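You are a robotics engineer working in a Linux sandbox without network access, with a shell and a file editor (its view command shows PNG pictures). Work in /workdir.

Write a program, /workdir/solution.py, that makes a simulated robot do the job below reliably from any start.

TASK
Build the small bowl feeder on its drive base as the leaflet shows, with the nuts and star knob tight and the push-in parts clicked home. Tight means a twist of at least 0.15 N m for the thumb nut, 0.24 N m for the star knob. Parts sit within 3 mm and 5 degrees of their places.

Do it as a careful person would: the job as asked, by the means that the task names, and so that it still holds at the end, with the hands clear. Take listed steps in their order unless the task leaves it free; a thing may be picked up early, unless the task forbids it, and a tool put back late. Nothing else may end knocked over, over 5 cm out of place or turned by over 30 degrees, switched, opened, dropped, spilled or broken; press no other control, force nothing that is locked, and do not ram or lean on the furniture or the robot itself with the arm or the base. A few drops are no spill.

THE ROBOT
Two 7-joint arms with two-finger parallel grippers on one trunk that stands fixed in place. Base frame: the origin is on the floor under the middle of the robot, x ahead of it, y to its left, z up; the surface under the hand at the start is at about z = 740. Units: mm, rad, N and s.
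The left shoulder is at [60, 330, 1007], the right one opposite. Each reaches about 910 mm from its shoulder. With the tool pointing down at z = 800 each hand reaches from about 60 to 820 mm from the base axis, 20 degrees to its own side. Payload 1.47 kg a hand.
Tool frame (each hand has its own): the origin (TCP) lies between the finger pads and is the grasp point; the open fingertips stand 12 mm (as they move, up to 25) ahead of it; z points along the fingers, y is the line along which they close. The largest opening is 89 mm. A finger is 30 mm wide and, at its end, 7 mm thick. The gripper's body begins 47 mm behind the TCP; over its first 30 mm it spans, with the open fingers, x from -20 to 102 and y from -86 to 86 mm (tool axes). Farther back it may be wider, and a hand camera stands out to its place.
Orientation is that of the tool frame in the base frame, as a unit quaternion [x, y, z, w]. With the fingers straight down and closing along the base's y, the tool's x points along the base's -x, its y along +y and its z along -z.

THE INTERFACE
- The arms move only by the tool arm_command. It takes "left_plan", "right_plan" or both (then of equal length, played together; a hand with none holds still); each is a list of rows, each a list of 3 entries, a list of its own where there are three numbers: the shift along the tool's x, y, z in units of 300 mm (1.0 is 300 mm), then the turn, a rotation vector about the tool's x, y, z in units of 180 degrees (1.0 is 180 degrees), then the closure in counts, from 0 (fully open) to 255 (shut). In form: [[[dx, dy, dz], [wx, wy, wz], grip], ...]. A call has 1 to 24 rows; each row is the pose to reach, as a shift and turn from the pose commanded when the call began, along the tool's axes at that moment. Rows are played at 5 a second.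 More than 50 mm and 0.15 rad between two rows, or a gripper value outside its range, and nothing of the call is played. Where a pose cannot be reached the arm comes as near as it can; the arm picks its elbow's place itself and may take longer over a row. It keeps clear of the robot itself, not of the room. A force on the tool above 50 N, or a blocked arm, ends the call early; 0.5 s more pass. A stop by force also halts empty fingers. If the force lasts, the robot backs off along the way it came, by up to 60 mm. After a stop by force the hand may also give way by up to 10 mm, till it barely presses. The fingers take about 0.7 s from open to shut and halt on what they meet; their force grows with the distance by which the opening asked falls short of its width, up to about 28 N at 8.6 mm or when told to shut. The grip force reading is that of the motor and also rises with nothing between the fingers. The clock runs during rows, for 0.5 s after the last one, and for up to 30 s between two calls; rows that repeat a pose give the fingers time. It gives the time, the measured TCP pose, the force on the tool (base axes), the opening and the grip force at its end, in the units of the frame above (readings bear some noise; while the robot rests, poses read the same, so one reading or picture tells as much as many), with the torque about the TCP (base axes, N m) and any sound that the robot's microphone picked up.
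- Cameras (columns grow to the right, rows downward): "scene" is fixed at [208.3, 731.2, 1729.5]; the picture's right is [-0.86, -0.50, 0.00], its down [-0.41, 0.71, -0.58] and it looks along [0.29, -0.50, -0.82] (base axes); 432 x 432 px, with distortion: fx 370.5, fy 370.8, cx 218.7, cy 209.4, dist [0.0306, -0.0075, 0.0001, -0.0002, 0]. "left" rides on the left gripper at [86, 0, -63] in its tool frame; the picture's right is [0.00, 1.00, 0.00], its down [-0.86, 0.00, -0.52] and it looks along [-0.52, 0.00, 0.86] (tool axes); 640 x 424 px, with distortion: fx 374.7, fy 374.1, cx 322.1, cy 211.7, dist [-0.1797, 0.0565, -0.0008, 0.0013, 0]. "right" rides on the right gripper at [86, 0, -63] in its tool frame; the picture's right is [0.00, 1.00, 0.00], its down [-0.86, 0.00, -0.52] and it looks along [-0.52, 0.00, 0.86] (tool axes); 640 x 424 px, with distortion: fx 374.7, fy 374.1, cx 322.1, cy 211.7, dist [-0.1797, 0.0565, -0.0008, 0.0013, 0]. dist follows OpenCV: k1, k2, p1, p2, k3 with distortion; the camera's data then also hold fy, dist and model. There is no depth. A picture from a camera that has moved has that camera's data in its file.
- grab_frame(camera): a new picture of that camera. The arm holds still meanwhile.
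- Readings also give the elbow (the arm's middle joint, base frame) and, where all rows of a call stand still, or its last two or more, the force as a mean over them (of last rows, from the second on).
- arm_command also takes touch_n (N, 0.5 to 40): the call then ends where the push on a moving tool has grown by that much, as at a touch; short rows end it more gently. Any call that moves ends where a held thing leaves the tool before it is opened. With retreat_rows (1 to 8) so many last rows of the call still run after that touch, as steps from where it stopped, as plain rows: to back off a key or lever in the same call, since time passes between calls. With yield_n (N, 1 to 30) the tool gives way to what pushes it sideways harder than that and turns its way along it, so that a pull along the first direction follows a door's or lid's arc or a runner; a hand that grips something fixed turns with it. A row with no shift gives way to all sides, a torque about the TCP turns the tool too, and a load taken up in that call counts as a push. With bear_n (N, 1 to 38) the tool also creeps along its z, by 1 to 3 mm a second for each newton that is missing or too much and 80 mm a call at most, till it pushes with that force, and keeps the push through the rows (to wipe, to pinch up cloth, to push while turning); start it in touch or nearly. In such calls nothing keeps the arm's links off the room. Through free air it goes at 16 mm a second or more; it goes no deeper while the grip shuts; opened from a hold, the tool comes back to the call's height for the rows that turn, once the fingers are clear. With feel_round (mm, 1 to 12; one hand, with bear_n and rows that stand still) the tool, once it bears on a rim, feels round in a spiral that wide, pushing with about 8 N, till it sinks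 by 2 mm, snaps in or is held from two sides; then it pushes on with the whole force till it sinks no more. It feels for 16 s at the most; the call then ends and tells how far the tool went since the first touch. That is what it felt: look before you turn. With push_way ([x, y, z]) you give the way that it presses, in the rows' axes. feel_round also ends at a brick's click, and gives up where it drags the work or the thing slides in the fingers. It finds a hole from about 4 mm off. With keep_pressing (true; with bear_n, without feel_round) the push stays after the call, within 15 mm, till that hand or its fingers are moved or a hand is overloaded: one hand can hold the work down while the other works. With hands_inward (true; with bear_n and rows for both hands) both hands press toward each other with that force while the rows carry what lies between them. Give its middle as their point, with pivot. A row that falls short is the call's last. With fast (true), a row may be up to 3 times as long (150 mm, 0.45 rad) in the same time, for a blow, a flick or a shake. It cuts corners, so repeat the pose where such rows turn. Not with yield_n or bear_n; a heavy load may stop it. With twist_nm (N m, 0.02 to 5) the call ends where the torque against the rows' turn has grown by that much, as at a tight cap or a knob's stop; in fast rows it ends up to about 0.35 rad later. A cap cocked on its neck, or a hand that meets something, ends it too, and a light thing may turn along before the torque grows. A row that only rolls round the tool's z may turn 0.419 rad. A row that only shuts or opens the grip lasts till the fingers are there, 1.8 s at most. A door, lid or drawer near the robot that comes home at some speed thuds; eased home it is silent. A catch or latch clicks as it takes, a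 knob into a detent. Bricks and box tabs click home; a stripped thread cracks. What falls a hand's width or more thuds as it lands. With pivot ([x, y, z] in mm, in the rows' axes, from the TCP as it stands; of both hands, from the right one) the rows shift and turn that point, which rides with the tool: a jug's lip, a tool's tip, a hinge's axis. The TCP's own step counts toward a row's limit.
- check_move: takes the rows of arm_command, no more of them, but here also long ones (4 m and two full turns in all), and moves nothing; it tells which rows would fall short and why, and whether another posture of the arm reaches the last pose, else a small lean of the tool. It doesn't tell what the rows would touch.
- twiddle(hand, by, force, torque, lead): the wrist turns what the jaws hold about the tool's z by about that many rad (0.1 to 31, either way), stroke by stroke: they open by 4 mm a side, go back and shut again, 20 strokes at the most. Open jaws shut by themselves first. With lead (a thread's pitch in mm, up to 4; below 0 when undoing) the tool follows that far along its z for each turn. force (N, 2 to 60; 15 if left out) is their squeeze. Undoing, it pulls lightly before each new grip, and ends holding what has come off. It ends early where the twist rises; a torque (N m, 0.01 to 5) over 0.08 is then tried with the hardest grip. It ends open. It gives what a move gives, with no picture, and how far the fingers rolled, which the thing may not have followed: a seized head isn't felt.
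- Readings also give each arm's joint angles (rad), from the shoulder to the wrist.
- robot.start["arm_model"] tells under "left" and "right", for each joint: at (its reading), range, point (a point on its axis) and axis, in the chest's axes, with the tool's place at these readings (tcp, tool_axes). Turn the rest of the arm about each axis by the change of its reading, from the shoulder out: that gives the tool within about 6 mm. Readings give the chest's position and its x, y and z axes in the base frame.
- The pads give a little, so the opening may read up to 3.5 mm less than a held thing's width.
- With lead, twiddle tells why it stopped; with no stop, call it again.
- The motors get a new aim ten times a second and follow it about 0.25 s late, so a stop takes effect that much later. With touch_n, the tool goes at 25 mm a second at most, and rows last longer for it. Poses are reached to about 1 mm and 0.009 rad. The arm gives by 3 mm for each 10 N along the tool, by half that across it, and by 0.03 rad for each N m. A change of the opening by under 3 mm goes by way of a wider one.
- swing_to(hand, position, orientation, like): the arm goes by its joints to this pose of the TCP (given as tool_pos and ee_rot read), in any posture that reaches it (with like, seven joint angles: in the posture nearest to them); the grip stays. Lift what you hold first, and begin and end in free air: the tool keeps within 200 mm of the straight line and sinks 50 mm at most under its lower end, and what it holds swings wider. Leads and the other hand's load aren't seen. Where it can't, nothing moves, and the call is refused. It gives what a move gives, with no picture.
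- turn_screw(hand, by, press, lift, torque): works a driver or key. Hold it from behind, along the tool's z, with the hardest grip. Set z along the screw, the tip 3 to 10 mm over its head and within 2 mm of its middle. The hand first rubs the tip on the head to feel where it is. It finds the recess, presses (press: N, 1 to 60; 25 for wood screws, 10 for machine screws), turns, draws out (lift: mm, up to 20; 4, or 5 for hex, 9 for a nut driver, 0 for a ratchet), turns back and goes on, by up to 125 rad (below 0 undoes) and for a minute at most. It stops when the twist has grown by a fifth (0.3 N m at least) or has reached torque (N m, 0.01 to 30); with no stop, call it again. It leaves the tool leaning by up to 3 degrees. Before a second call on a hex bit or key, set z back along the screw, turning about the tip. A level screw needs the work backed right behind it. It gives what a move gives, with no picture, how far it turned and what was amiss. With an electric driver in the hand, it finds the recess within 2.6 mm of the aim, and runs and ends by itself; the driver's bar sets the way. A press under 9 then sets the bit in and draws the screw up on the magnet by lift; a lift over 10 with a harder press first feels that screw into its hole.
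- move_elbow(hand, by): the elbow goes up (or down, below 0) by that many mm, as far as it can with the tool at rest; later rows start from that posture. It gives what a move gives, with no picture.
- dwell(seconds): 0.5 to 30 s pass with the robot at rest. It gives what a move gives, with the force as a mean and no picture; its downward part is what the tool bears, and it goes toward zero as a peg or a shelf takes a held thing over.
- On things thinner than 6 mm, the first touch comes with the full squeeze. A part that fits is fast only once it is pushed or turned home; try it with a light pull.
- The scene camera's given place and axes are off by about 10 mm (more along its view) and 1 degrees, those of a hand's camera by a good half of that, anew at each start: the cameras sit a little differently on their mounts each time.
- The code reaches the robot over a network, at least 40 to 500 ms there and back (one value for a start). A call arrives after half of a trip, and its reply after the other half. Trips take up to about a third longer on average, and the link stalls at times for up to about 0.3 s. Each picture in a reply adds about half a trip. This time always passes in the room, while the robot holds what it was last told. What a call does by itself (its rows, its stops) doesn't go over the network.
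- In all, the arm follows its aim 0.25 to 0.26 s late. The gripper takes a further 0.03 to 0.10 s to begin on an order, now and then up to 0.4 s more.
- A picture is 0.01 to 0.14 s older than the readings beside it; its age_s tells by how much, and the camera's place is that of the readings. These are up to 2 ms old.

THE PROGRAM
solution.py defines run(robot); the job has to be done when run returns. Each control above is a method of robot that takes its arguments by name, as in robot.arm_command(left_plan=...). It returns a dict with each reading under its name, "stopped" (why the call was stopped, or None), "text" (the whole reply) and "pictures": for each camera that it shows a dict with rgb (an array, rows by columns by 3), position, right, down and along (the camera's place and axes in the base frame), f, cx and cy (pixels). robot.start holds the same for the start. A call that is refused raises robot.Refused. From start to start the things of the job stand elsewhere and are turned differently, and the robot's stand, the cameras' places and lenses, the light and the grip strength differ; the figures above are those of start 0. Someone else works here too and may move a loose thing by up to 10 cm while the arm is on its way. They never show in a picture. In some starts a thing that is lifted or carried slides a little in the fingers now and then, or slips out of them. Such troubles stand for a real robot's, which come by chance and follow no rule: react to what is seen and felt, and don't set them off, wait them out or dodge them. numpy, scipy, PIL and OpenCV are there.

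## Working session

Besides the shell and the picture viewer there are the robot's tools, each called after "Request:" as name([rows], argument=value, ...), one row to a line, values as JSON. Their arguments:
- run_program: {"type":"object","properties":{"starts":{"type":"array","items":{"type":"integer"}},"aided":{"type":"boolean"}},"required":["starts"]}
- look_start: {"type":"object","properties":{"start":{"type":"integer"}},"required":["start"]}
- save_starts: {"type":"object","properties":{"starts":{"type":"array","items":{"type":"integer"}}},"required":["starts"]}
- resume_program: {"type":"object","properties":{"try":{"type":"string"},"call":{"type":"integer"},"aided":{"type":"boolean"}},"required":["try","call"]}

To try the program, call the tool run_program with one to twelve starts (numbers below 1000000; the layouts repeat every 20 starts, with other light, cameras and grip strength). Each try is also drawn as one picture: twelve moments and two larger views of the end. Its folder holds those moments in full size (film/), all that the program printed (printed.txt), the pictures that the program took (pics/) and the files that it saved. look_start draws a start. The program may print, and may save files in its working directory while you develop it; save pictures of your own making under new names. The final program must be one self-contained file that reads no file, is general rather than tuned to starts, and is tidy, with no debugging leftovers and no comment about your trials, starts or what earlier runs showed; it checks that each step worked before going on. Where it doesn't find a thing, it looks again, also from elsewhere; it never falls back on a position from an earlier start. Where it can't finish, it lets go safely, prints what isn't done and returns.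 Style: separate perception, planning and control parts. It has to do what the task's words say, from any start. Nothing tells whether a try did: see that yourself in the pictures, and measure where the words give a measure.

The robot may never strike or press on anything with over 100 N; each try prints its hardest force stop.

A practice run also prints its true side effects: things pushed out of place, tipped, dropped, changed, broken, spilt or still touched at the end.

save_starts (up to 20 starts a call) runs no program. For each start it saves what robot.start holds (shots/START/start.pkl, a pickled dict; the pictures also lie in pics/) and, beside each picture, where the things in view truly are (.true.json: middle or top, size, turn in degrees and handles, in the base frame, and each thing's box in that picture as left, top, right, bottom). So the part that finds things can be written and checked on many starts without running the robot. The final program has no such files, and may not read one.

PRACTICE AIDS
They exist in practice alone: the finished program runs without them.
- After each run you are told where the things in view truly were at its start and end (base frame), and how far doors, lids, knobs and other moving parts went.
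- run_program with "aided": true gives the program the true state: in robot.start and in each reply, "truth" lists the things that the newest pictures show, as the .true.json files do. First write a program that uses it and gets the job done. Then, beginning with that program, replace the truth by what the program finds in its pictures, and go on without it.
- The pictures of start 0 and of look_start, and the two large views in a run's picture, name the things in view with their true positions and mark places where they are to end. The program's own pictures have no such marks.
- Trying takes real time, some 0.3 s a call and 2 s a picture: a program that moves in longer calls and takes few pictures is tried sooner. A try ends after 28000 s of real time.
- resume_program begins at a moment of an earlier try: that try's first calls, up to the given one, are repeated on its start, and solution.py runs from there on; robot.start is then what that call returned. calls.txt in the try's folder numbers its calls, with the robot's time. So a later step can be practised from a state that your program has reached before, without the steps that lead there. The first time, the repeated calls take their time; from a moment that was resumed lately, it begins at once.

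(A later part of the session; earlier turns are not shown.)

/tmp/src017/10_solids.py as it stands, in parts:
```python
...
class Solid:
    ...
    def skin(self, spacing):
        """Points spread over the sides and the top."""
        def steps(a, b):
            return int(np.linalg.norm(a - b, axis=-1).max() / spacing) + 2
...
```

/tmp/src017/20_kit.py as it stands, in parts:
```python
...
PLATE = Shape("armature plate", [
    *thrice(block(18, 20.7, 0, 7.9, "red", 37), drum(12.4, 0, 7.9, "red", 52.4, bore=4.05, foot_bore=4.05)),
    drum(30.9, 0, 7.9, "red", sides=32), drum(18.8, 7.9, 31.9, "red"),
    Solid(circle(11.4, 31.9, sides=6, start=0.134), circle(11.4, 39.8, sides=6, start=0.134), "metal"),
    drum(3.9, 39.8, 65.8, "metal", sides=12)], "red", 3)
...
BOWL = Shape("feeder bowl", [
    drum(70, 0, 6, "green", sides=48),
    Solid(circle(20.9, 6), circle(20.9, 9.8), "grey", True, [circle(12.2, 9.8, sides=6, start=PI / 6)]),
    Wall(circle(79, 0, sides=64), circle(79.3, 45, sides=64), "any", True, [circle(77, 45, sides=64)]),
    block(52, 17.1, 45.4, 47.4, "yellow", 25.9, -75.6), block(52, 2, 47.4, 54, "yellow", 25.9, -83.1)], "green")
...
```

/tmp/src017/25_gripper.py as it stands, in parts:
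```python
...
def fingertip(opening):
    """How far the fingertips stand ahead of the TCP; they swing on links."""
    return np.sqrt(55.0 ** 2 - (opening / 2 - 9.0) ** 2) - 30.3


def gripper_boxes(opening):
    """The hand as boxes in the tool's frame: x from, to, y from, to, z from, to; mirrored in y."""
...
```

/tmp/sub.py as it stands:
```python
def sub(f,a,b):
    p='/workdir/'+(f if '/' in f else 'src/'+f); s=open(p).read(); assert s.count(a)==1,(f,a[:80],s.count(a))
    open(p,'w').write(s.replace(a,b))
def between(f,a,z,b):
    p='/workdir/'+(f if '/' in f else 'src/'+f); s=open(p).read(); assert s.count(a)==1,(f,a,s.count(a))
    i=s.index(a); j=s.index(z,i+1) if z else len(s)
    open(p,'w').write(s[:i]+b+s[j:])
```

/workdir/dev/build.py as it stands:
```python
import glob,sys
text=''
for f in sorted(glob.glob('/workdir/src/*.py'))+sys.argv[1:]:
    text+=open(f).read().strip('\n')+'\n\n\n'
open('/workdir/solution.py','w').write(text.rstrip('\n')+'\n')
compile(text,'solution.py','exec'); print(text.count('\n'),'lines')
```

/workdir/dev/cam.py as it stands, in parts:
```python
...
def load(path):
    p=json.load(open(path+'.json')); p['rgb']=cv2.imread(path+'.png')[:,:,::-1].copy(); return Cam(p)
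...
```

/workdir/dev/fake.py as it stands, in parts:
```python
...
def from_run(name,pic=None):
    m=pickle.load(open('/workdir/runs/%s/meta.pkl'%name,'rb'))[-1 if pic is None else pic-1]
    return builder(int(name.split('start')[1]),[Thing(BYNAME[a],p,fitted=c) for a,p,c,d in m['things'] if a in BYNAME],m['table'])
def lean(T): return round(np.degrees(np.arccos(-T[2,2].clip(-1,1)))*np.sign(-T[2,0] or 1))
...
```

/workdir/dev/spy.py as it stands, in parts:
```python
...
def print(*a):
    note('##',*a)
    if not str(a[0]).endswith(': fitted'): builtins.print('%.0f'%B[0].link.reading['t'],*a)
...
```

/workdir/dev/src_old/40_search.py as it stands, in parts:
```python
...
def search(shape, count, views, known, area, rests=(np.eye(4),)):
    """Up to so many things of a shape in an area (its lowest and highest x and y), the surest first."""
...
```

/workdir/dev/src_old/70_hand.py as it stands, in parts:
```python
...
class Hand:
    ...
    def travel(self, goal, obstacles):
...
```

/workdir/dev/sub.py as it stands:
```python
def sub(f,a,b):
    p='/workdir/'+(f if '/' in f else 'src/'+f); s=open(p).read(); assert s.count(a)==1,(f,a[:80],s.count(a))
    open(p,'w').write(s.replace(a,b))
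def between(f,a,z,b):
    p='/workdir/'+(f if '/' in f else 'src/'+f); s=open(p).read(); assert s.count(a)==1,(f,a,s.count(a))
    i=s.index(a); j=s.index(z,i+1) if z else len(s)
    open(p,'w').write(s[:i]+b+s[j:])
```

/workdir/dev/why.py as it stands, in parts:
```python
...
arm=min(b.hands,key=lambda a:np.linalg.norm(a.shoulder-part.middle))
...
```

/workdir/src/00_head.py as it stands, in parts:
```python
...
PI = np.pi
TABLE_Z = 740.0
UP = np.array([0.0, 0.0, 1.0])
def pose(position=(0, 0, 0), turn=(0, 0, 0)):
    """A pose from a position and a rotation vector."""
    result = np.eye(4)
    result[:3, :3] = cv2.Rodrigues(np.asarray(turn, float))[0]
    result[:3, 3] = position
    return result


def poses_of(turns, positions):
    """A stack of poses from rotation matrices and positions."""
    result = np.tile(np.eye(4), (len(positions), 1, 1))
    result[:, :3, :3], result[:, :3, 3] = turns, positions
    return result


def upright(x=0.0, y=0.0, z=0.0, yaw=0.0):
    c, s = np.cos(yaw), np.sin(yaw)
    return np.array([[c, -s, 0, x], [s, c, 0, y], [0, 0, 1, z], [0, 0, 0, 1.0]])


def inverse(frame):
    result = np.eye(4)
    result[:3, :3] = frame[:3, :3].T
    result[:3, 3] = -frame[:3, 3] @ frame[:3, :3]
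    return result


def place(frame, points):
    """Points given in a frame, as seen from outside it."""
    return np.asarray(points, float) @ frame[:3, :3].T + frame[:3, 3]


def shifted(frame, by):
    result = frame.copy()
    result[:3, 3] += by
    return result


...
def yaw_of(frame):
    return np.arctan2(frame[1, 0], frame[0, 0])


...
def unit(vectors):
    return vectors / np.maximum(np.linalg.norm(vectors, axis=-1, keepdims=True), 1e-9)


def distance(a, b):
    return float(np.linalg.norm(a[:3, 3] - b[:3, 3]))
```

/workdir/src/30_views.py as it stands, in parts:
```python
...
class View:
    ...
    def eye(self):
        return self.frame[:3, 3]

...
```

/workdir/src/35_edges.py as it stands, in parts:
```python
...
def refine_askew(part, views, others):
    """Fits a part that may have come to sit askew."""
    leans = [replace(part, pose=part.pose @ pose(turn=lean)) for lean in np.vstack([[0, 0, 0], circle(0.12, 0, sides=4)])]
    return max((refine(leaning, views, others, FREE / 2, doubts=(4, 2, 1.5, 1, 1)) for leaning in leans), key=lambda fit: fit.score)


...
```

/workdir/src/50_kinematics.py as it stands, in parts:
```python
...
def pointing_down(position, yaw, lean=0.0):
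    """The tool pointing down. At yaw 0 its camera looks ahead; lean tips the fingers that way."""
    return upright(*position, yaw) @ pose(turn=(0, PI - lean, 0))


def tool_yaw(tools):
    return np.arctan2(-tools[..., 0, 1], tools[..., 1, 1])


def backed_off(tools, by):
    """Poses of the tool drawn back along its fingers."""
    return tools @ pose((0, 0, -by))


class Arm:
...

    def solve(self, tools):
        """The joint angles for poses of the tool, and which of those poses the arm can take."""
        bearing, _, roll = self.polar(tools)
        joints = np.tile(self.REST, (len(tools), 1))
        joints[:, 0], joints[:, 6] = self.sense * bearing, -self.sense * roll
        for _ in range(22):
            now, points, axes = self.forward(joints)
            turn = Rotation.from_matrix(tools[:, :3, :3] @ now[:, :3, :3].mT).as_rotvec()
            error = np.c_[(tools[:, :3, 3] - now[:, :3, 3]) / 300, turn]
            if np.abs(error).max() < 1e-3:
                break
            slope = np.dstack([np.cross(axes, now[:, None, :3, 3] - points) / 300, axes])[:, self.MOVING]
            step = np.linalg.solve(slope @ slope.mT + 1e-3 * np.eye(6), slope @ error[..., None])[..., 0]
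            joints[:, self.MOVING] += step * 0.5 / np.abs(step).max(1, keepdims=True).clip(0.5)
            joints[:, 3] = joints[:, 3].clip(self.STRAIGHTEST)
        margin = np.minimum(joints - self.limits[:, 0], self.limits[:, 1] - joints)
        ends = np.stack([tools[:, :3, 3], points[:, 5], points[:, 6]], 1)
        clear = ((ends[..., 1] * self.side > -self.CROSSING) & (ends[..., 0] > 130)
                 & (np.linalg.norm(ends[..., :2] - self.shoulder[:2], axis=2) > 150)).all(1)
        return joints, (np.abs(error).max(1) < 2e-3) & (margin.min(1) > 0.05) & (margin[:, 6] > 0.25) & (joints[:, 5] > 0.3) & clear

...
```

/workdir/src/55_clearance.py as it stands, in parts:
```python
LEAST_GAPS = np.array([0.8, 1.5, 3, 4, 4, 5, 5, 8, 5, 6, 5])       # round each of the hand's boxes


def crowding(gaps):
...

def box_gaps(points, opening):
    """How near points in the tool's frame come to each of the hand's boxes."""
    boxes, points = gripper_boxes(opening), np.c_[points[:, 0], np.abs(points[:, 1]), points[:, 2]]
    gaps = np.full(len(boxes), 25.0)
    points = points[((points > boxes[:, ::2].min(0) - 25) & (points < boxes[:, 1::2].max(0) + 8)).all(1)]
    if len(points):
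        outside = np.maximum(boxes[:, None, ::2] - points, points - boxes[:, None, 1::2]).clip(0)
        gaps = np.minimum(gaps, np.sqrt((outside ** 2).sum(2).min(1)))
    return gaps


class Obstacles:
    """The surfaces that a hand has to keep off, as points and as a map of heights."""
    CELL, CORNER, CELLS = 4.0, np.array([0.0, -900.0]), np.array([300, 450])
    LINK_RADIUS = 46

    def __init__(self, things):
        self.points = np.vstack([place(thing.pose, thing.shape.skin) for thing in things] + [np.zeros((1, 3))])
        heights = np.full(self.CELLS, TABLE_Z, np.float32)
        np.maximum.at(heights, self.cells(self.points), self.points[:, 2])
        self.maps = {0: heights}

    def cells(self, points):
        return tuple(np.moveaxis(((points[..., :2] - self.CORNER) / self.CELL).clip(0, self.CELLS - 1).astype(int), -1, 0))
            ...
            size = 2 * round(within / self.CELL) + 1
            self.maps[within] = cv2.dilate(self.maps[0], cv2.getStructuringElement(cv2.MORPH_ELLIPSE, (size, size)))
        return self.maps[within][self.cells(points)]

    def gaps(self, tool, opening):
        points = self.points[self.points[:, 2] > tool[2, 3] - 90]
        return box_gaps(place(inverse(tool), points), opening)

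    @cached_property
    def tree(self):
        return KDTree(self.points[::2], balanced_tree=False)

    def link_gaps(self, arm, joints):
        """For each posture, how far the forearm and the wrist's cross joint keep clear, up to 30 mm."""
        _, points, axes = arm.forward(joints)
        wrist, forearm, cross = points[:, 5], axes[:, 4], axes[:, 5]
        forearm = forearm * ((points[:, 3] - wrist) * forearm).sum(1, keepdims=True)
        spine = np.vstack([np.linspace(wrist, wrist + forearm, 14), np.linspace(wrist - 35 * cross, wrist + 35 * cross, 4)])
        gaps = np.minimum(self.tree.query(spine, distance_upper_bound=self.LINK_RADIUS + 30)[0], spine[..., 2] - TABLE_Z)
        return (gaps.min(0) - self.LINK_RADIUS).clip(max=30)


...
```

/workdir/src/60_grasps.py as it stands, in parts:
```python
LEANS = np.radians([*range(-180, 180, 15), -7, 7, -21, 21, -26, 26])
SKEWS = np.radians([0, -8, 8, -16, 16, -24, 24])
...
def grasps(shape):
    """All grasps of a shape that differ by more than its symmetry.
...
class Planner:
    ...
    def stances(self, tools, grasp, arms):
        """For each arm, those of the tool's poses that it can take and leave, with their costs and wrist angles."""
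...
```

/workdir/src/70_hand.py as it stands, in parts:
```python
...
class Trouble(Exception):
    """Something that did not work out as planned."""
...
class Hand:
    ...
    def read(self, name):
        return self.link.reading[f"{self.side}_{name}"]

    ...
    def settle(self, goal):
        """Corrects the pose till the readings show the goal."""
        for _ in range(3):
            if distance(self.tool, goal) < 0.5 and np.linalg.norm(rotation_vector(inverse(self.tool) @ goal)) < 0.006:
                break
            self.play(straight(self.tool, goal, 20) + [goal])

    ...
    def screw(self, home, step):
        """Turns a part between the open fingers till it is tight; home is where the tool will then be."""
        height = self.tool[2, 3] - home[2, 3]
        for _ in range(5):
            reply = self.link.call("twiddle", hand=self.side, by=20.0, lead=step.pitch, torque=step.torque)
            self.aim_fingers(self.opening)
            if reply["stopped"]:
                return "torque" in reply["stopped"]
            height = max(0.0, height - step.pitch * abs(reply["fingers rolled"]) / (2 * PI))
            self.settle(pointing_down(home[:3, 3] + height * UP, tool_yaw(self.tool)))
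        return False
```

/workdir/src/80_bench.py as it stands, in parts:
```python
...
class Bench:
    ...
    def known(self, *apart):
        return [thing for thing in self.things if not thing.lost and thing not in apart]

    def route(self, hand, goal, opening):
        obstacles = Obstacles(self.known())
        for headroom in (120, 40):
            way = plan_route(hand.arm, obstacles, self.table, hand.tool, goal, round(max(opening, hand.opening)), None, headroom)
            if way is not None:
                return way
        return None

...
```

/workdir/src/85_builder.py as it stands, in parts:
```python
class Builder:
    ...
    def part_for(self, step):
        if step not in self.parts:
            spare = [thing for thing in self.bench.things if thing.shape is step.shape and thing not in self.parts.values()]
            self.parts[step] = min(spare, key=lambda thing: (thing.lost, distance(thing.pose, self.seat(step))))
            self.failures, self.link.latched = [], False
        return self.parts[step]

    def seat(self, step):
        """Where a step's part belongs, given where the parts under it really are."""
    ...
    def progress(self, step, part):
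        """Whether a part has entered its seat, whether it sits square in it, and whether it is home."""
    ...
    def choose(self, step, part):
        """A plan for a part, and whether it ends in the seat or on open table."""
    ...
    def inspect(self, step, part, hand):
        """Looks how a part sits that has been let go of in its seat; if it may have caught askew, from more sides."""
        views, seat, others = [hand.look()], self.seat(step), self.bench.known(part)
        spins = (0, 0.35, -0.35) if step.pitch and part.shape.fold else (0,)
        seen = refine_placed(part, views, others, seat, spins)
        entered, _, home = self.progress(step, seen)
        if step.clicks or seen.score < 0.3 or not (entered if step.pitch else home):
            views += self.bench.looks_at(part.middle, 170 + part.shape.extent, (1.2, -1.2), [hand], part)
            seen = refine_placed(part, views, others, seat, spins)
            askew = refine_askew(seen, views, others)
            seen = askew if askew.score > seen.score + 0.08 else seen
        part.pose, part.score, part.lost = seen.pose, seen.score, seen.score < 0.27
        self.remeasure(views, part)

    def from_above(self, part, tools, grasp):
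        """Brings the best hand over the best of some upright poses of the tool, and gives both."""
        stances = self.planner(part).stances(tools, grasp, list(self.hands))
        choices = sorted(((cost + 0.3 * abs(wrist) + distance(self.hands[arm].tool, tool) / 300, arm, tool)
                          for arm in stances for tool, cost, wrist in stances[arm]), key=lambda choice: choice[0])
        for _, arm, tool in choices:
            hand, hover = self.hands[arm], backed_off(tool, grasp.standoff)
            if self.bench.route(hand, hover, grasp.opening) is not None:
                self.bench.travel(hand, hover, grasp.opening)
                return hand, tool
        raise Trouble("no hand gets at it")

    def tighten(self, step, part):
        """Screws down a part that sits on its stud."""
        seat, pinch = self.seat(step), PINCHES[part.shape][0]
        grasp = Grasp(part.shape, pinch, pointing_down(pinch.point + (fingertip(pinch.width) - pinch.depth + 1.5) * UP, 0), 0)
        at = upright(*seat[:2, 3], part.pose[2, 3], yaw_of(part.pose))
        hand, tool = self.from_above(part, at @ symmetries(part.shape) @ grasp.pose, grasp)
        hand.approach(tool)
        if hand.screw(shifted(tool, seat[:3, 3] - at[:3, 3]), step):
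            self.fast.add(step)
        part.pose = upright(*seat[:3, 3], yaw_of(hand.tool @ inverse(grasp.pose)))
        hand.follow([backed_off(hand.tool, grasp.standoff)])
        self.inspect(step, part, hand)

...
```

```bash
cd /workdir; for n in 41 43 48 53 40; do echo "== $n"; sed -n '/pick feed rail/,/pick square post/p' runs/022_start$n/trace.txt | grep -E "pick |placed|askew|inspect|##|seated feed" | cut -c1-150 | head -22; done
```

```text
== 41
 514  1551 pick feed rail [ 391.4 -192.1    0. ] tilt 0 yaw 55 left cost 1.2 grip 0.0 lean 0 -> 0 to [ 488.5 -114.7  177.1] tilt 0 yaw -90
 535  1600     seated feed rail pic 79 [ 0.7 -0.2 -0. ] 0.51 2209
 535  1600     placed pic 79 1 [ 0.7 -0.2  2.5] (0.3) 0.51
 542  1614     seated feed rail pic 81 [ 1.4 -1.4  0. ] 0.44 5990
 542  1614     placed pic 81 3 [ 1.4 -1.5 -2.8] (0.3) 0.44
 542  1614     askew [-0.7  0.7  2.8] 4.0 deg 0.71
 542  1614   inspect [0.8 0.2 0.6] angle 4.0  (np.True_, np.False_, np.False_) 
 542  1614 pick feed rail [ 488.6 -115.5  177.7] tilt 4 yaw -90 right cost 0.3 grip 0.0 lean 4 -> 0 to [ 488.6 -114.6  177.1] tilt 0 yaw -90
 568  1663     seated feed rail pic 84 [ 0.8 -0.2 -0. ] 0.52 2155
 568  1663     placed pic 84 1 [ 0.8 -0.2 -0. ] (0.1) 0.52
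 568  1663   inspect [ 0.1  1.  -0. ] angle 0.1  (np.True_, np.True_, np.True_) 
 568  1663 ## feed rail: fitted
 568  1663 pick rail sensor [ 442.1 -465.5   -0. ] tilt 0 yaw 18 right cost 0.2 grip 0.0 lean 0 -> 0 to [ 488.1 -114.9  185.3] tilt 0 yaw -90
 578  1684     seated feed rail pic 86 [-0.4  0.2 -0. ] 0.47 1571
 589  1699     placed pic 87 1 [-0.7  0.2 -0. ] (0.0) 0.71
 595  1713     placed pic 89 3 [-0.7  0.3 -0. ] (0.0) 0.65
 595  1713     askew [-0.2  0.3  0.6] 1.1 deg 0.73
 595  1713     seated feed rail pic 89 [-0.2  0.4 -0. ] 0.71 6272
 595  1713   inspect [-0.3  0.1  0. ] angle 1.1  (np.True_, np.True_, np.True_) latched
 595  1713 ## rail sensor: fitted
 595  1713 pick square post [ 664.8 -419.5    4. ] tilt 0 yaw -0 right cost 0.1 grip 0.0 lean 0 -> 0 to [615.1 -99.7  12. ] tilt 0 yaw -90
== 43
 538  1559 pick feed rail [ 418.3 -447.1    0. ] tilt 0 yaw -4 right cost 0.9 grip 0.0 lean 0 -> 0 to [438.3  35.1 177.1] tilt 0 yaw -90
 559  1598     seated feed rail pic 83 [1.3 0.6 0. ] 0.43 2232
 559  1598     placed pic 83 1 [1.3 0.6 6.8] (-0.0) 0.43
 568  1614     seated feed rail pic 85 [ 0.7  0.1 -0. ] 0.38 6195
 568  1614     placed pic 85 3 [0.7 0.1 2.3] (-0.0) 0.38
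 568  1614     askew [-0.2  0.4 -2.1] 5.8 deg 0.63
 568  1614   inspect [-0.5 -0.4  1. ] angle 5.8  (np.True_, np.False_, np.False_) 
 568  1614 pick feed rail [438.1  35.6 178.1] tilt 6 yaw -90 right cost 0.4 grip 0.0 lean 6 -> 0 to [438.5  35.  177.1] tilt 0 yaw -90
 589  1649     seated feed rail pic 88 [1.1 0.8 0. ] 0.59 2174
 589  1649     placed pic 88 1 [1.1 0.8 0. ] (0.7) 0.59
 589  1649   inspect [-0.6  1.1  0. ] angle 0.1  (np.True_, np.True_, np.True_) 
 589  1649 ## feed rail: fitted
 589  1649 pick rail sensor [ 576.7 -422.3    0. ] tilt 0 yaw 89 right cost 0.3 grip 0.0 lean 0 -> 0 to [438.2  35.8 185.3] tilt 0 yaw -90
 602  1674     seated feed rail pic 90 [-0.  -0.2 -0. ] 0.51 1435
 612  1686     placed pic 91 1 [-1.1 -0.2  0. ] (0.1) 0.66
 619  1700     placed pic 93 3 [-1. -0. -0.] (0.1) 0.65
 619  1700     askew [-0.4  0.3  0.4] 1.9 deg 0.68
 619  1700     seated feed rail pic 93 [-0.6  0.  -0. ] 0.62 5706
 619  1700   inspect [-0.5  0.1  0. ] angle 1.0  (np.True_, np.True_, np.True_) latched
 619  1700 ## rail sensor: fitted
 619  1700 pick square post [ 615.2 -269.7    4. ] tilt 0 yaw 0 right cost 0.1 grip 0.0 lean 0 -> 0 to [565.1  50.2  12. ] tilt 0 yaw -90
== 48
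 516  1597 pick feed rail [ 492.6 -393.3    0. ] tilt 0 yaw 12 right cost 0.5 grip 0.0 lean 0 -> 0 to [488.6 -64.9 177.1] tilt 0 yaw -90
 537  1638     seated feed rail pic 82 [ 0.7 -0.  -0. ] 0.53 2202
 537  1638     placed pic 82 1 [ 0.7 -0.   2.1] (0.2) 0.53
 544  1651     seated feed rail pic 84 [ 0.9  0.4 -0. ] 0.56 6175
 544  1651     placed pic 84 3 [ 0.9  0.4 -0. ] (0.2) 0.56
 544  1651     askew [-0.6  0.  -0. ] 5.0 deg 0.71
 544  1651   inspect [-0.3 -0.1  0.6] angle 5.0  (np.True_, np.False_, np.False_) 
 544  1651 pick feed rail [488.3 -64.5 177.7] tilt 5 yaw -90 right cost 0.3 grip 0.0 lean 5 -> 0 to [488.6 -65.2 177.1] tilt 0 yaw -90
 569  1693     seated feed rail pic 87 [ 0.6 -0.4 -0. ] 0.70 2329
 569  1693     placed pic 87 1 [ 0.6 -0.4 -0. ] (-0.2) 0.70
 569  1693   inspect [ 0.8  0.9 -0. ] angle 0.1  (np.True_, np.True_, np.True_) 
 569  1693 ## feed rail: fitted
 569  1693 pick rail sensor [ 719.6 -353.7    0. ] tilt 0 yaw 169 right cost 3.6 grip 0.3 lean -15 -> -15 to [487.9 -65.6 185.3] tilt 0 yaw 90
 579  1718 ## rail sensor: the rail sensor slipped out of the fingers; trying again
 605  1786 ## rail sensor: there is no way to grip it; trying again
 632  1867 ## rail sensor: there is no way to grip it; trying again
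 744  2167 ## rail sensor: there is no way to grip it; trying again
 856  2505 ## rail sensor: there is no way to grip it; trying again
 969  2836 ## rail sensor: there is no way to grip it; trying again
1081  3173 ## rail sensor: there is no way to grip it; trying again
1194  3502 ## rail sensor: there is no way to grip it; trying again
1308  3817 ## rail sensor: there is no way to grip it; trying again
== 53
 537  1535 pick feed rail [ 584.5 -321.1    0. ] tilt 0 yaw 95 right cost 0.6 grip 0.0 lean 0 -> 0 to [488.5 -64.7 177.1] tilt 0 yaw -90
 556  1574     seated feed rail pic 79 [0.8 1.5 0. ] 0.36 2204
 556  1574     placed pic 79 1 [0.8 1.5 5. ] (0.3) 0.36
 563  1589     seated feed rail pic 81 [1.2 0.  0. ] 0.44 6162
 563  1589     placed pic 81 3 [ 1.2  0.  -2.3] (0.3) 0.44
 563  1589     askew [-0.7  0.5  2.2] 3.9 deg 0.66
 563  1589   inspect [-0.8 -0.   0.4] angle 3.9  (np.True_, np.True_, np.True_) 
 563  1589 ## feed rail: fitted
 563  1589 pick rail sensor [361.1   8.9   0. ] tilt 0 yaw -68 right cost 0.0 grip 0.0 lean 0 -> 0 to [487.6 -64.2 185.3] tilt 0 yaw -90
 573  1612     seated feed rail pic 83 [ 0.3 -0.2 -0. ] 0.60 1618
 584  1624     placed pic 84 1 [-0.5 -0.3 -0. ] (-0.1) 0.74
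 590  1638     placed pic 86 3 [-0.6 -0.2 -0. ] (-0.1) 0.66
 590  1638     askew [-0.2  0.2  0.6] 0.8 deg 0.74
 590  1638     seated feed rail pic 86 [-0.4 -0.2  0. ] 0.56 6132
 590  1638   inspect [-0.5  0.1  0. ] angle 0.2  (np.True_, np.True_, np.True_) latched
 590  1638 ## rail sensor: fitted
 590  1638 pick square post [ 664.9 -369.6    4. ] tilt 0 yaw -0 right cost 0.1 grip 0.0 lean 0 -> 0 to [615.1 -49.9  12. ] tilt 0 yaw -90
== 40
 545  1722 pick feed rail [ 572.1 -366.1    0. ] tilt 0 yaw -173 right cost 0.1 grip 0.0 lean 0 -> 0 to [438.3  35.  177.1] tilt 0 yaw -90
 566  1768     seated feed rail pic 84 [ 1.2 -0.1 -0. ] 0.49 2101
 566  1768     placed pic 84 1 [ 1.2 -0.1 -0. ] (-0.2) 0.49
 566  1768   inspect [ 0.1  1.2 -0. ] angle 0.1  (np.True_, np.True_, np.True_) 
 566  1768 ## feed rail: fitted
 566  1768 pick rail sensor [ 681.6 -254.    -0. ] tilt 0 yaw -71 right cost 1.5 grip 0.3 lean 7 -> 7 to [438.1  34.9 185.3] tilt 0 yaw -90
 578  1794     seated feed rail pic 86 [ 0.4  0.1 -0. ] 0.33 1531
 590  1812     placed pic 87 1 [-0.8  0.1  0. ] (0.1) 0.53
 597  1830     placed pic 89 3 [-1.5  0.  -0. ] (0.1) 0.52
 597  1830     askew [-0.1  0.1  0.9] 1.4 deg 0.61
 597  1830     seated feed rail pic 89 [-0.9 -0.   0. ] 0.53 5452
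 597  1830   inspect [-0.2 -0.5  0.9] angle 1.1  (np.True_, np.True_, np.True_) latched
 597  1830 ## rail sensor: fitted
 597  1830 pick square post [ 614.9 -269.7    4. ] tilt 0 yaw -0 right cost 0.1 grip 0.0 lean 0 -> 0 to [564.9  50.1  12. ] tilt 0 yaw -90
```

```bash
cd /workdir; sed -n 58,90p src/20_kit.py
```

```text
    *thrice(block(18, 20.7, 0, 7.7, "red", 37), drum(12.4, 0, 7.7, "red", 52.5, bore=4.05, foot_bore=4.05)),
    drum(31.1, 0, 7.7, "red", sides=32), drum(19, 7.7, 31.8, "red"),
    Solid(circle(11.4, 31.8, sides=6, start=0.134), circle(11.4, 39.7, sides=6, start=0.134), "metal"),
    drum(3.9, 39.7, 65.8, "metal", sides=12)], "red", 3)
NUT = Shape("thumb nut", [drum(6.6, 0, 4.4, "brass", foot_bore=3.6), drum(10.65, 4.4, 15, "brass", bore=3.9)], "brass", 0)
BOWL = Shape("feeder bowl", [
    drum(70, 0, 6, "green", sides=48),
    Solid(circle(20.9, 6), circle(20.9, 9.8), "grey", True, [circle(12.2, 9.8, sides=6, start=PI / 6)]),
    Wall(circle(79, 0, sides=64), circle(79.3, 45, sides=64), "any", True, [circle(77, 45, sides=64)]),
    block(52, 17.1, 45.4, 47.4, "yellow", 25.9, -75.6), block(52, 2, 47.4, 54, "yellow", 25.9, -83.1)], "green")
CONE = Shape("centre cone", [drum(26.1, 0, 7.3, "cream", foot_bore=4.6, sides=32),
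                             drum(26.1, 7.3, 11.5, "cream", top=11.6, bore=4.6, sides=32)], "cream", 0)
STAR = Shape("star knob", [
    drum(9, 0, 17.3, "brass", foot_bore=4.5), Lobed(lobes(17.6, 1.3, 17.3), lobes(17.6, 1.35, 26.8), "dark", True),
    Lobed(lobes(17.6, 1.35, 26.8), lobes(14.9, 1.2, 29.7), "dark", True)], "dark", 6)
PILLAR = Shape("rail pillar", [drum(7.9, 0, 165.4, "grey"), drum(3.85, 165.4, 177.6, "grey", sides=12)], "grey", 0)
RAIL = Shape("feed rail", [
    block(123.7, 37.9, 0, 8.4, "metal", 0, 7.1, [circle(4.75, z, x) for x in (-35, 35) for z in (0, 8.4)]),
    socket(15.2, 12.4, 2.55, 8.4, 16, "metal", 0, -1.4),
    *[block(123.7, 6.8, 8.4, 16.4, "grey", 0, y) for y in (10.55, 22.6)]], "grey")
SENSOR = Shape("rail sensor", [block(15.4, 11.5, 0, 29.8, "orange"), drum(2.0, 29.8, 30.2, "red", sides=12)], "orange", 2)
POST = Shape("square post", [block(13.4, 13.4, 0, 180, "dark")], "dark", 4)
SWITCH = Shape("level switch", [
    block(27.5, 27.5, 0, 22.5, "green", holes=[oblong(14.75, 14.75, 0)]), block(27.5, 27.5, 22.5, 44, "green"),
    block(50.5, 5.8, 36.2, 39.6, "grey", 39),
    block(2.4, 22.1, 1.2, 37.3, "metal", 65.4)], "green")

IN_RACK = [(POST, upright(0, -60, 4)), (PILLAR, upright(0, 0, 4)), (PILLAR, upright(0, 60, 4))]
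FULL_RACK = Shape("rack", RACK.solids + [solid.moved(at) for shape, at in IN_RACK for solid in shape.solids], "wood")

# The loose parts and their numbers, the most telling first.
LOOSE = {BOWL: 1, PLATE: 1, COIL: 1, SPRING: 3, SWITCH: 1, RELAY: 1, RAIL: 1, CONE: 1, STAR: 1, NUT: 3, KNOB: 1,
         SENSOR: 1, FUSE: 1}
```

```bash
cd /workdir; cp -r src /tmp/src_022; python - <<'E'
exec(open('/workdir/dev/sub.py').read())
sub('50_kinematics.py','''    def solve(self, tools):''','''    def tipped(self, tools, angle):
        """Poses with the fingers tipped away from the shoulder, which gains reach."""
        axes = unit(np.cross(tools[:, :3, 2], tools[:, :3, 3] - self.shoulder))
        return poses_of(Rotation.from_rotvec(angle * axes).as_matrix() @ tools[:, :3, :3], tools[:, :3, 3])

    def solve(self, tools):''')
between('85_builder.py','    def from_above(','    def tighten(','''    def from_above(self, part, tools, grasp):
        """Brings the best hand over the best of some upright poses of the tool, and gives both.

        At the end of its reach the hand tips a little."""
        planner = self.planner(part)
        for tip in (0, 0.025, 0.05):
            choices = [(cost + 0.3 * abs(wrist) + distance(hand.tool, tool) / 300, hand, tool) for arm, hand in self.hands.items()
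                       for tool, cost, wrist in planner.stances(arm.tipped(tools, tip), grasp, [arm])[arm]]
            for _, hand, tool in sorted(choices, key=lambda choice: choice[0]):
                hover = backed_off(tool, grasp.standoff)
                if self.bench.route(hand, hover, grasp.opening) is not None:
                    self.bench.travel(hand, hover, grasp.opening)
                    return hand, tool
        raise Trouble("no hand gets at it")

''')
sub('70_hand.py','''self.settle(pointing_down(home[:3, 3] + height * UP, tool_yaw(self.tool)))''','''self.settle(shifted(home, height * UP) @ upright(yaw=yaw_of(inverse(home) @ self.tool)))''')
sub('85_builder.py','''            askew = refine_askew(seen, views, others)
            seen = askew if askew.score > seen.score + 0.08 else seen
''','''            askew, clicked = refine_askew(seen, views, others), step.clicks and self.link.latched
            seen = max(seen, askew, key=lambda fit: fit.score - 0.08 * (fit is askew) + 0.2 * (clicked and self.progress(step, fit)[2]))
''')
sub('60_grasps.py','''LEANS = np.radians([*range(-180, 180, 15), -7, 7, -21, 21, -26, 26])''','''LEANS = np.radians([*range(-180, 180, 15), *(face + lean for face in (-90, 0, 90) for lean in (-26, -21, -7, 7, 21, 26))])''')
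E
python dev/build.py dev/spy.py; cd dev; OMP_NUM_THREADS=1 python why.py 022_start48 'rail sensor' | cut -c1-200
```

```text
2227 lines
[[   0.24    0.      0.97  851.46]
 [  -0.97   -0.      0.24 -328.39]
 [   0.     -1.     -0.    746.25]
 [   0.      0.      0.      1.  ]] [ 866.14 -324.84  746.24]
Counter({'posture': 5475, 'ik': 65, 'links': 4})
('x', np.float64(4.6), -30, -166, 0, array([-24.,  17.]), [np.float64(25.0), np.float64(25.0), np.float64(25.0)], [np.int64(0), np.int64(0), np.int64(0)], np.float64(0.91), 22)
('x', np.float64(4.6), 30, 14, 0, array([-24.,  17.]), [np.float64(25.0), np.float64(25.0), np.float64(25.0)], [np.int64(0), np.int64(0), np.int64(0)], np.float64(0.91), 17)
('x', np.float64(4.6), -26, -166, 0, array([-4., 30.]), [np.float64(25.0), np.float64(25.0), np.float64(25.0)], [np.int64(0), np.int64(0), np.int64(0)], np.float64(0.72), 22)
('x', np.float64(4.6), 26, 14, 0, array([-4., 30.]), [np.float64(25.0), np.float64(25.0), np.float64(25.0)], [np.int64(0), np.int64(0), np.int64(0)], np.float64(0.72), 17)
NONE 0.5s
```

```bash
cd /workdir; cat dev/moved.py; ls dev; grep -n "def rests\|def reversals\|def lying\|resting" -A14 src/10_solids.py src/20_kit.py src/40_search.py | head -80
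```

```text
# offline: plans for parts displaced by up to 100 mm
from fake import *
from multiprocessing import Pool
from scipy.spatial import cKDTree
def f(name):
    meta=pickle.load(open('/workdir/runs/%s/meta.pkl'%name,'rb'))
    pic=[k for k,m in enumerate(meta) if len(m['things'])>18][0]+1
    b=from_run(name,pic); rng=np.random.default_rng(int(name.split('start')[1])+SEED); out=[name]
    for step in b.steps:
        part=b.part_for(step); home=part.pose.copy()
        if part.shape.height<150:
            tree=cKDTree(np.vstack([place(t.pose,t.shape.skin)[:,:2] for t in b.bench.known(part)]))
            for k in range(TRIES):
                for _ in range(50):
                    a=rng.uniform(0,2*PI); part.pose=shifted(home,rng.uniform(50,100)*np.array([np.cos(a),np.sin(a),0]))
                    pts=place(part.pose,part.shape.skin)[:,:2]
                    if tree.query(pts)[0].min()>20 and (pts>b.bench.table[0]+10).all() and (pts<b.bench.table[1]-10).all(): break
                else: continue
                b.staged=None; r=show(b,step,part); d=min(np.hypot(*(part.middle-a.shoulder)[:2]) for a in b.hands)
                if not r.startswith('seat') or float(r.split()[2])>7 or float(r.split()[-1][:-1])>15: out.append('%-14s %s d %d gap %d: %s'%(part.shape.name,part.pose[:2,3].round(),d,tree.query(pts)[0].min(),r))
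        part.pose=b.seat(step); part.fitted=True
    print('\n  '.join(out),flush=True)
TRIES=int(sys.argv[1]); SEED=int(sys.argv[2])
if __name__=='__main__':
    cv2.setNumThreads(1)
    names=[os.path.basename(d) for d in sorted(glob.glob('/workdir/runs/01[78]_*'))]
    with Pool(2) as p: p.map(f,sys.argv[3:] or names,1)
all.py
all2.py
askews.py
b1.py
b2.py
b3.py
b4.py
b5.py
ba.py
ba4.pkl
base.pkl
boot.py
build.py
c1.py
c2.py
c3.py
c4.py
cal2.py
cal3.py
cam.py
data.py
dims2.py
e1.py
e10.py
e11.py
e12.py
e2.py
e3.py
e4.py
e5.py
e6.py
e7.py
e8.py
e9.py
fake.py
feels.py
fitdims.py
flips.py
held.py
held2.py
lib.py
m_base.py
m_parts.py
mk.py
mot.py
moved.py
off.py
pics.py
r17.py
r18.py
rail5.py
scene.py
spy.py
src_old
stand.py
stats.py
sub.py
t.py
t1.py
t17.py
t18.py
t2.py
t3.py
t4.py
tp.py
tr.sh
why.py
x5.pkl
x_cone.py
xl.py
xlib.py
src/20_kit.py:111:    def reversals(self):
src/20_kit.py-112-        """The thing turned half round about each of its axes; all of these take up much the same room."""
src/20_kit.py-113-        middle = self.pose @ pose(self.shape.centre)
src/20_kit.py-114-        return [replace(self, pose=middle @ pose(turn=PI * axis) @ pose(-self.shape.centre)) for axis in np.eye(3)]
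src/20_kit.py-115-
src/20_kit.py-116-    def deviation(self, other):
src/20_kit.py-117-        """How far another pose lies from this one: in mm, and in rad beyond what symmetry hides."""
src/20_kit.py-118-        turn, fold = self.pose[:3, :3].T @ other[:3, :3], self.shape.fold
src/20_kit.py-119-        twist = wrap(np.arctan2(turn[1, 0] - turn[0, 1], turn[0, 0] + turn[1, 1]), 2 * PI / fold) if fold else 0.0
src/20_kit.py-120-        return distance(self.pose, other), np.hypot(np.arccos(turn[2, 2].clip(-1, 1)), twist)
src/20_kit.py-121-
src/20_kit.py-122-
```

```bash
cd /workdir; cat > dev/slips.py <<'E'
import glob,re,numpy as np
for f in sorted(glob.glob('/workdir/runs/0[12]*/trace.txt')):
    L=open(f).read().split('\n')
    for i,l in enumerate(L):
        if 'slipped out' in l and '##' in l:
            a=[x for x in L[i:i+12] if ' relocate ' in x][:1]; b=[x for x in L[i:i+60] if ' relocated ' in x][:1]
            if a and b:
                g=lambda s:np.array(re.search(r'\[(.*?)\]',s).group(1).split(),float)
                p,q=g(a[0]),g(b[0]); print(f.split('/')[3],l.split('## ')[1].split(':')[0],p.round(),'->',q.round(),'moved %.0f'%np.hypot(*(p-q)[:2]),re.search('tilt \d+',b[0]).group(0),'LOST'*('LOST' in b[0]))
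E
python dev/slips.py 2>/dev/null
```

```text
017_start2 star knob [ 372. -250.   18.] -> [ 330. -338.   -1.] moved 96 tilt 0 
017_start2 star knob [ 337. -129.   60.] -> [ 318. -176.   -0.] moved 50 tilt 0 
017_start5 thumb nut [457. -48. 109.] -> [ 236. -144.   16.] moved 242 tilt 180 
018_start10 rail pillar [ 478. -155.   40.] -> [ 558. -240.    8.] moved 117 tilt 90 
018_start11 centre cone [ 649. -137.   15.] -> [ 678. -234.    0.] moved 102 tilt 0 
018_start12 magnet coil [401. 440.  23.] -> [364. 311.  23.] moved 134 tilt 90 
018_start3 magnet coil [565. 230.  87.] -> [582. 289.  -0.] moved 61 tilt 0 
018_start3 centre cone [ 715. -198.   31.] -> [ 727. -300.    0.] moved 102 tilt 0 
018_start3 centre cone [ 712. -167.   60.] -> [ 721. -224.    0.] moved 58 tilt 0 
018_start3 centre cone [ 702. -138.   80.] -> [ 716. -176.    0.] moved 40 tilt 0 
018_start6 centre cone [ 585. -188.  101.] -> [ 578. -171.    0.] moved 18 tilt 0 
020_start31 thumb nut [ 681. -252.   25.] -> [ 666. -354.    0.] moved 103 tilt 0 
020_start31 square post [ 631. -256.   38.] -> [ 565. -321.    5.] moved 93 tilt 7 
022_start38 thumb nut [413. -20.  21.] -> [391. -73.  16.] moved 57 tilt 180 
022_start42 feeder bowl [474. 218. 129.] -> [510. 240.   0.] moved 42 tilt 0 
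022_start42 star knob [ 335. -344.   14.] -> [ 311. -414.   -0.] moved 74 tilt 0 
022_start44 spring pack [505. 126.  28.] -> [409. 142.  11.] moved 97 tilt 90 
022_start44 spring pack [497.  60.  90.] -> [469. 155.  11.] moved 99 tilt 90 
022_start44 feeder bowl [541. 164. 138.] -> [528. 194.  -0.] moved 32 tilt 0 
022_start47 fuse [ 447. -488.   16.] -> [ 502. -411.    8.] moved 94 tilt 90 
022_start48 rail sensor [ 713. -327.  136.] -> [ 851. -328.    6.] moved 138 tilt 90 
022_start50 fuse [ 472. -312.   19.] -> [ 401. -390.    9.] moved 105 tilt 90 
022_start50 armature plate [485. 206. 148.] -> [459. 270.  -0.] moved 69 tilt 0 
022_start50 rail pillar [ 552. -161.   38.] -> [ 614. -198.    5.] moved 72 tilt 9 
```

```bash
cd /workdir/dev; cat > drops.py <<'E'
# offline: chains of plans for parts that have fallen somewhere near their way
from fake import *
from multiprocessing import Pool
from scipy.spatial import cKDTree, ConvexHull
HULL={}
def rest(shape,T):
    if shape not in HULL: HULL[shape]=(ConvexHull(shape.corners).equations,shape.skin.mean(0))
    eq,c=HULL[shape]; d=-T[2,:3]; h=-(eq[:,:3]@c+eq[:,3]); d0=d
    for _ in range(30):
        k=np.argmax(eq[:,:3]@d/h); d=eq[k,:3]
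    R=Rotation.align_vectors([-UP],[T[:3,:3]@d])[0].as_matrix()@T[:3,:3]
    P=np.eye(4); P[:3,:3]=R; P[:3,3]=np.r_[place(T,c)[:2],TABLE_Z+h[k]]-R@c
    return P
def chain(b,step,part):
    b.staged=None; b.failures=[]; out=[]
    for n in range(5):
        try: p,s=b.choose(step,part)
        except Trouble: part.lost=False; return False,out+['NONE']
        out.append('%s %.0f/%.1f l%d'%('seat' if s else 'tab',p.cost,p.grasp.cost,lean(p.pick)))
        if s: return True,out
        part.pose=rest(part.shape,p.goal@inverse(p.grasp.pose)); b.staged=part
        out[-1]+=' ->t%d'%np.degrees(np.arccos(part.pose[2,2].clip(-1,1)))
    return False,out
def state(name):
    meta=pickle.load(open('/workdir/runs/%s/meta.pkl'%name,'rb'))
    return from_run(name,[k for k,m in enumerate(meta) if len(m['things'])>18][0]+1)
def f(name):
    b=state(name); rng=np.random.default_rng(int(name.split('start')[1])+SEED); res=[]
    for ks,step in enumerate(b.steps):
        part=b.part_for(step); home=part.pose.copy(); seat=b.seat(step)
        tree=cKDTree(np.vstack([place(t.pose,t.shape.skin)[:,:2] for t in b.bench.known(part)]))
        for k in range(TRIES):
            for _ in range(200):
                a=rng.uniform(0,2*PI); u=rng.uniform()**2; T=np.eye(4); T[:3,:3]=Rotation.random(rng=rng).as_matrix()
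                if part.shape in (BOWL,PLATE) or rng.uniform()<.15: T=upright(yaw=rng.uniform(0,7))
                if part.shape is BOWL: T=upright(yaw=rng.uniform(0,7))
                T[:3,3]=home[:3,3]*(1-u)+seat[:3,3]*u+rng.uniform(0,130)*np.array([np.cos(a),np.sin(a),0])
                part.pose=rest(part.shape,T); pts=place(part.pose,part.shape.skin)[:,:2]
                gap=tree.query(pts)[0].min()
                if gap>2.5 and (pts>b.bench.table[0]+5).all() and (pts<b.bench.table[1]-5).all(): break
            else: continue
            P=part.pose.copy(); d=min(np.hypot(*(part.middle-a.shoulder)[:2]) for a in b.hands); t0=time.time()
            if ONLY and part.shape.name not in ONLY: continue
            ok,out=chain(b,step,part); res.append((name,ks,P,ok,out,gap,d))
            if not ok: print('%s %-14s %s tilt %d d %d gap %d: %s %.0fs'%(name,part.shape.name,P[:2,3].round(),np.degrees(np.arccos(P[2,2].clip(-1,1))),d,gap,out,time.time()-t0),flush=True)
        part.pose=seat; part.fitted=True
    return res
ONLY=os.environ.get('ONLY') and os.environ['ONLY'].split(',')
if __name__=='__main__':
    TRIES=int(sys.argv[1]); SEED=int(sys.argv[2])
    cv2.setNumThreads(1)
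    names={}
    for d in sorted(glob.glob('/workdir/runs/02[02]_*')): names[int(d.split('start')[1])%20]=os.path.basename(d)
    with Pool(2) as p: res=sum(p.map(f,sys.argv[3:] or list(names.values()),1),[])
    pickle.dump(res,open('drops%d.pkl'%SEED,'wb'))
    print(len(res),'cases, failed',sum(not r[3] for r in res),'chain lengths',np.bincount([len(r[4]) for r in res if r[3]]))
E
time OMP_NUM_THREADS=1 timeout 560 python drops.py 1 0 022_start40 022_start41 022_start42 022_start43 2>&1 | tail -30
```

```text
022_start40 speed knob     [582. -96.] tilt 90 d 568 gap 3: ['NONE'] 62s
022_start40 thumb nut      [638. 131.] tilt 47 d 611 gap 10: ['NONE'] 89s
real	9m20.061s
user	0m0.989s
sys	0m0.110s
```

```bash
cd /workdir/dev; pkill -f drops.py; cat > t19.py <<'E'
from drops import *
import cProfile,pstats
b=state('022_start41'); rng=np.random.default_rng(1)
pr=cProfile.Profile()
for ks in (0,2,4,8,17):
    step=b.steps[ks]
    for s in b.steps[:ks]:
        p=b.part_for(s); p.pose=b.seat(s); p.fitted=True
    part=b.part_for(step); T=pose(part.pose[:3,3],(1.5,0.3,0.2)); part.pose=rest(part.shape,T)
    t0=time.time(); pr.enable(); r=chain(b,step,part); pr.disable(); print(part.shape.name,len(grasps(part.shape)),r,'%.0fs'%(time.time()-t0),flush=True)
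pstats.Stats(pr).sort_stats('cumtime').print_stats(22)
E
OMP_NUM_THREADS=1 python t19.py 2>&1 | cut -c1-150 | grep -v '^$'
```

```text
speed knob 630 (True, ['tab 10/1.2 l26 ->t0', 'seat 0/0.0 l0']) 47s
relay 2772 (True, ['tab 12/1.6 l21 ->t0', 'seat 0/0.0 l0']) 56s
spring pack 5544 (True, ['tab 23/3.6 l7 ->t0', 'seat 0/0.0 l0']) 8s
thumb nut 630 (True, ['tab 16/1.4 l30 ->t0', 'seat 0/0.0 l0']) 9s
rail sensor 2772 (True, ['tab 15/4.6 l30 ->t0', 'seat 0/0.0 l0']) 7s
         6917310 function calls in 127.426 seconds
   Ordered by: cumulative time
   List reduced from 314 to 22 due to restriction <22>
   ncalls  tottime  percall  cumtime  percall filename:lineno(function)
        5    0.001    0.000  127.436   25.487 /workdir/dev/drops.py:14(chain)
       10    0.004    0.000  127.427   12.743 /workdir/src/85_builder.py:119(choose)
       10    0.005    0.000  119.949   11.995 /workdir/src/85_builder.py:107(workable)
       20    0.008    0.000  114.468    5.723 /workdir/src/60_grasps.py:99(cheapest_first)
      695    0.042    0.000  113.069    0.163 /workdir/src/60_grasps.py:143(transfers)
     1078    0.236    0.000  112.744    0.105 /workdir/src/60_grasps.py:120(stances)
      328    0.040    0.000  110.909    0.338 /workdir/src/60_grasps.py:189(plans)
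     3148    0.196    0.000   88.183    0.028 /workdir/src/60_grasps.py:128(room)
     9479   22.946    0.002   86.475    0.009 /workdir/src/55_clearance.py:56(gaps)
     9643   20.433    0.002   44.516    0.005 /workdir/src/55_clearance.py:24(box_gaps)
     1096    4.536    0.004   23.091    0.021 /workdir/src/50_kinematics.py:67(solve)
   214470   18.914    0.000   18.914    0.000 {method 'reduce' of 'numpy.ufunc' objects}
    10674   18.492    0.002   18.505    0.002 /workdir/src/00_head.py:52(place)
    38509    0.122    0.000   14.671    0.000 {method 'all' of 'numpy.ndarray' objects}
    12439    6.468    0.001    9.498    0.001 /workdir/src/50_kinematics.py:41(forward)
        5    0.112    0.022    6.982    1.396 /workdir/src/60_grasps.py:184(to_table)
       21    1.077    0.051    5.041    0.240 /workdir/src/55_clearance.py:118(plan_route)
    23362    1.160    0.000    4.580    0.000 /workdir/src/60_grasps.py:58(posture_cost)
    21072    0.173    0.000    4.061    0.000 /workdir/src/60_grasps.py:157(least)
    24574    0.609    0.000    3.183    0.000 /workdir/src/55_clearance.py:18(table_gaps)
```

```bash
cd /workdir; python - <<'E'
exec(open('/workdir/dev/sub.py').read())
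between('55_clearance.py','def box_gaps(','class Obstacles','''def box_distances(points, opening):
    """How far each of some points in the tool's frame is from each of the hand's boxes."""
    boxes, points = gripper_boxes(opening)[..., None], (points[:, 0], np.abs(points[:, 1]), points[:, 2])
    return np.sqrt(sum(np.maximum(boxes[:, 2 * k] - along, along - boxes[:, 2 * k + 1]).clip(0) ** 2 for k, along in enumerate(points)))


def box_gaps(points, opening):
    """How near points in the tool's frame come to each of the hand's boxes, up to where it ceases to matter."""
    return box_distances(points[points[:, 2] < fingertip(opening) + 8], opening).min(1, initial=AMPLE_GAP)


''')
sub('55_clearance.py','''# round each of the hand's boxes
''','''# round each of the hand's boxes
AMPLE_GAP = 23.0
''')
sub('55_clearance.py','''    LINK_RADIUS = 46
''','''    CUBE, LINK_RADIUS = 16.0, 46.0
''')
between('55_clearance.py','    def gaps(self, tool','    @cached_property\n    def tree','''    @cached_property
    def cubes(self):
        """The middles of the cubes of the room that hold points, and the number of each point's cube."""
        cubes = self.points // self.CUBE
        _, firsts, numbers = np.unique(cubes @ [1, 1e3, 1e6], return_index=True, return_inverse=True)
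        return (cubes[firsts] + 0.5) * self.CUBE, numbers

    def gaps(self, tool, opening):
        (middles, numbers), into = self.cubes, inverse(tool)
        near = box_distances(place(into, middles), opening).min(0) < AMPLE_GAP + self.CUBE * np.sqrt(0.75)
        return box_gaps(place(into, self.points[near[numbers]]), opening)

''')
E
python dev/build.py dev/spy.py; cd dev; OMP_NUM_THREADS=1 python t19.py 2>&1 | cut -c1-150 | grep -v '^$'
```

```text
2236 lines
speed knob 630 (True, ['tab 10/1.2 l26 ->t0', 'seat 0/0.0 l0']) 18s
relay 2772 (True, ['tab 12/1.6 l21 ->t0', 'seat 0/0.0 l0']) 25s
spring pack 5544 (True, ['tab 23/3.6 l7 ->t0', 'seat 0/0.0 l0']) 6s
thumb nut 630 (True, ['tab 16/1.4 l30 ->t0', 'seat 0/0.0 l0']) 5s
rail sensor 2772 (True, ['tab 15/4.6 l30 ->t0', 'seat 0/0.0 l0']) 4s
         6759640 function calls in 59.419 seconds
   Ordered by: cumulative time
   List reduced from 317 to 22 due to restriction <22>
   ncalls  tottime  percall  cumtime  percall filename:lineno(function)
        5    0.003    0.001   59.426   11.885 /workdir/dev/drops.py:14(chain)
       10    0.003    0.000   59.417    5.942 /workdir/src/85_builder.py:119(choose)
       10    0.004    0.000   52.256    5.226 /workdir/src/85_builder.py:107(workable)
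       20    0.007    0.000   46.719    2.336 /workdir/src/60_grasps.py:99(cheapest_first)
      700    0.039    0.000   45.346    0.065 /workdir/src/60_grasps.py:143(transfers)
     1083    0.231    0.000   45.099    0.042 /workdir/src/60_grasps.py:120(stances)
      333    0.034    0.000   44.635    0.134 /workdir/src/60_grasps.py:189(plans)
     1101    4.580    0.004   23.390    0.021 /workdir/src/50_kinematics.py:67(solve)
     3154    0.132    0.000   20.251    0.006 /workdir/src/60_grasps.py:128(room)
     9497    3.787    0.000   18.949    0.002 /workdir/src/55_clearance.py:64(gaps)
    19161    0.785    0.000   12.269    0.001 /workdir/src/55_clearance.py:25(box_distances)
    19171    1.001    0.000   10.745    0.001 {built-in method builtins.sum}
    76644    6.919    0.000    9.743    0.000 /workdir/src/55_clearance.py:28(<genexpr>)
    12470    6.462    0.001    9.536    0.001 /workdir/src/50_kinematics.py:41(forward)
        5    0.110    0.022    6.630    1.326 /workdir/src/60_grasps.py:184(to_table)
       21    1.074    0.051    5.090    0.242 /workdir/src/55_clearance.py:127(plan_route)
    23367    1.155    0.000    4.546    0.000 /workdir/src/60_grasps.py:58(posture_cost)
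    21072    0.168    0.000    4.022    0.000 /workdir/src/60_grasps.py:157(least)
   138945    0.261    0.000    3.990    0.000 {method 'clip' of 'numpy.ndarray' objects}
     9664    0.489    0.000    3.889    0.000 /workdir/src/55_clearance.py:31(box_gaps)
    24579    0.584    0.000    3.139    0.000 /workdir/src/55_clearance.py:19(table_gaps)
```

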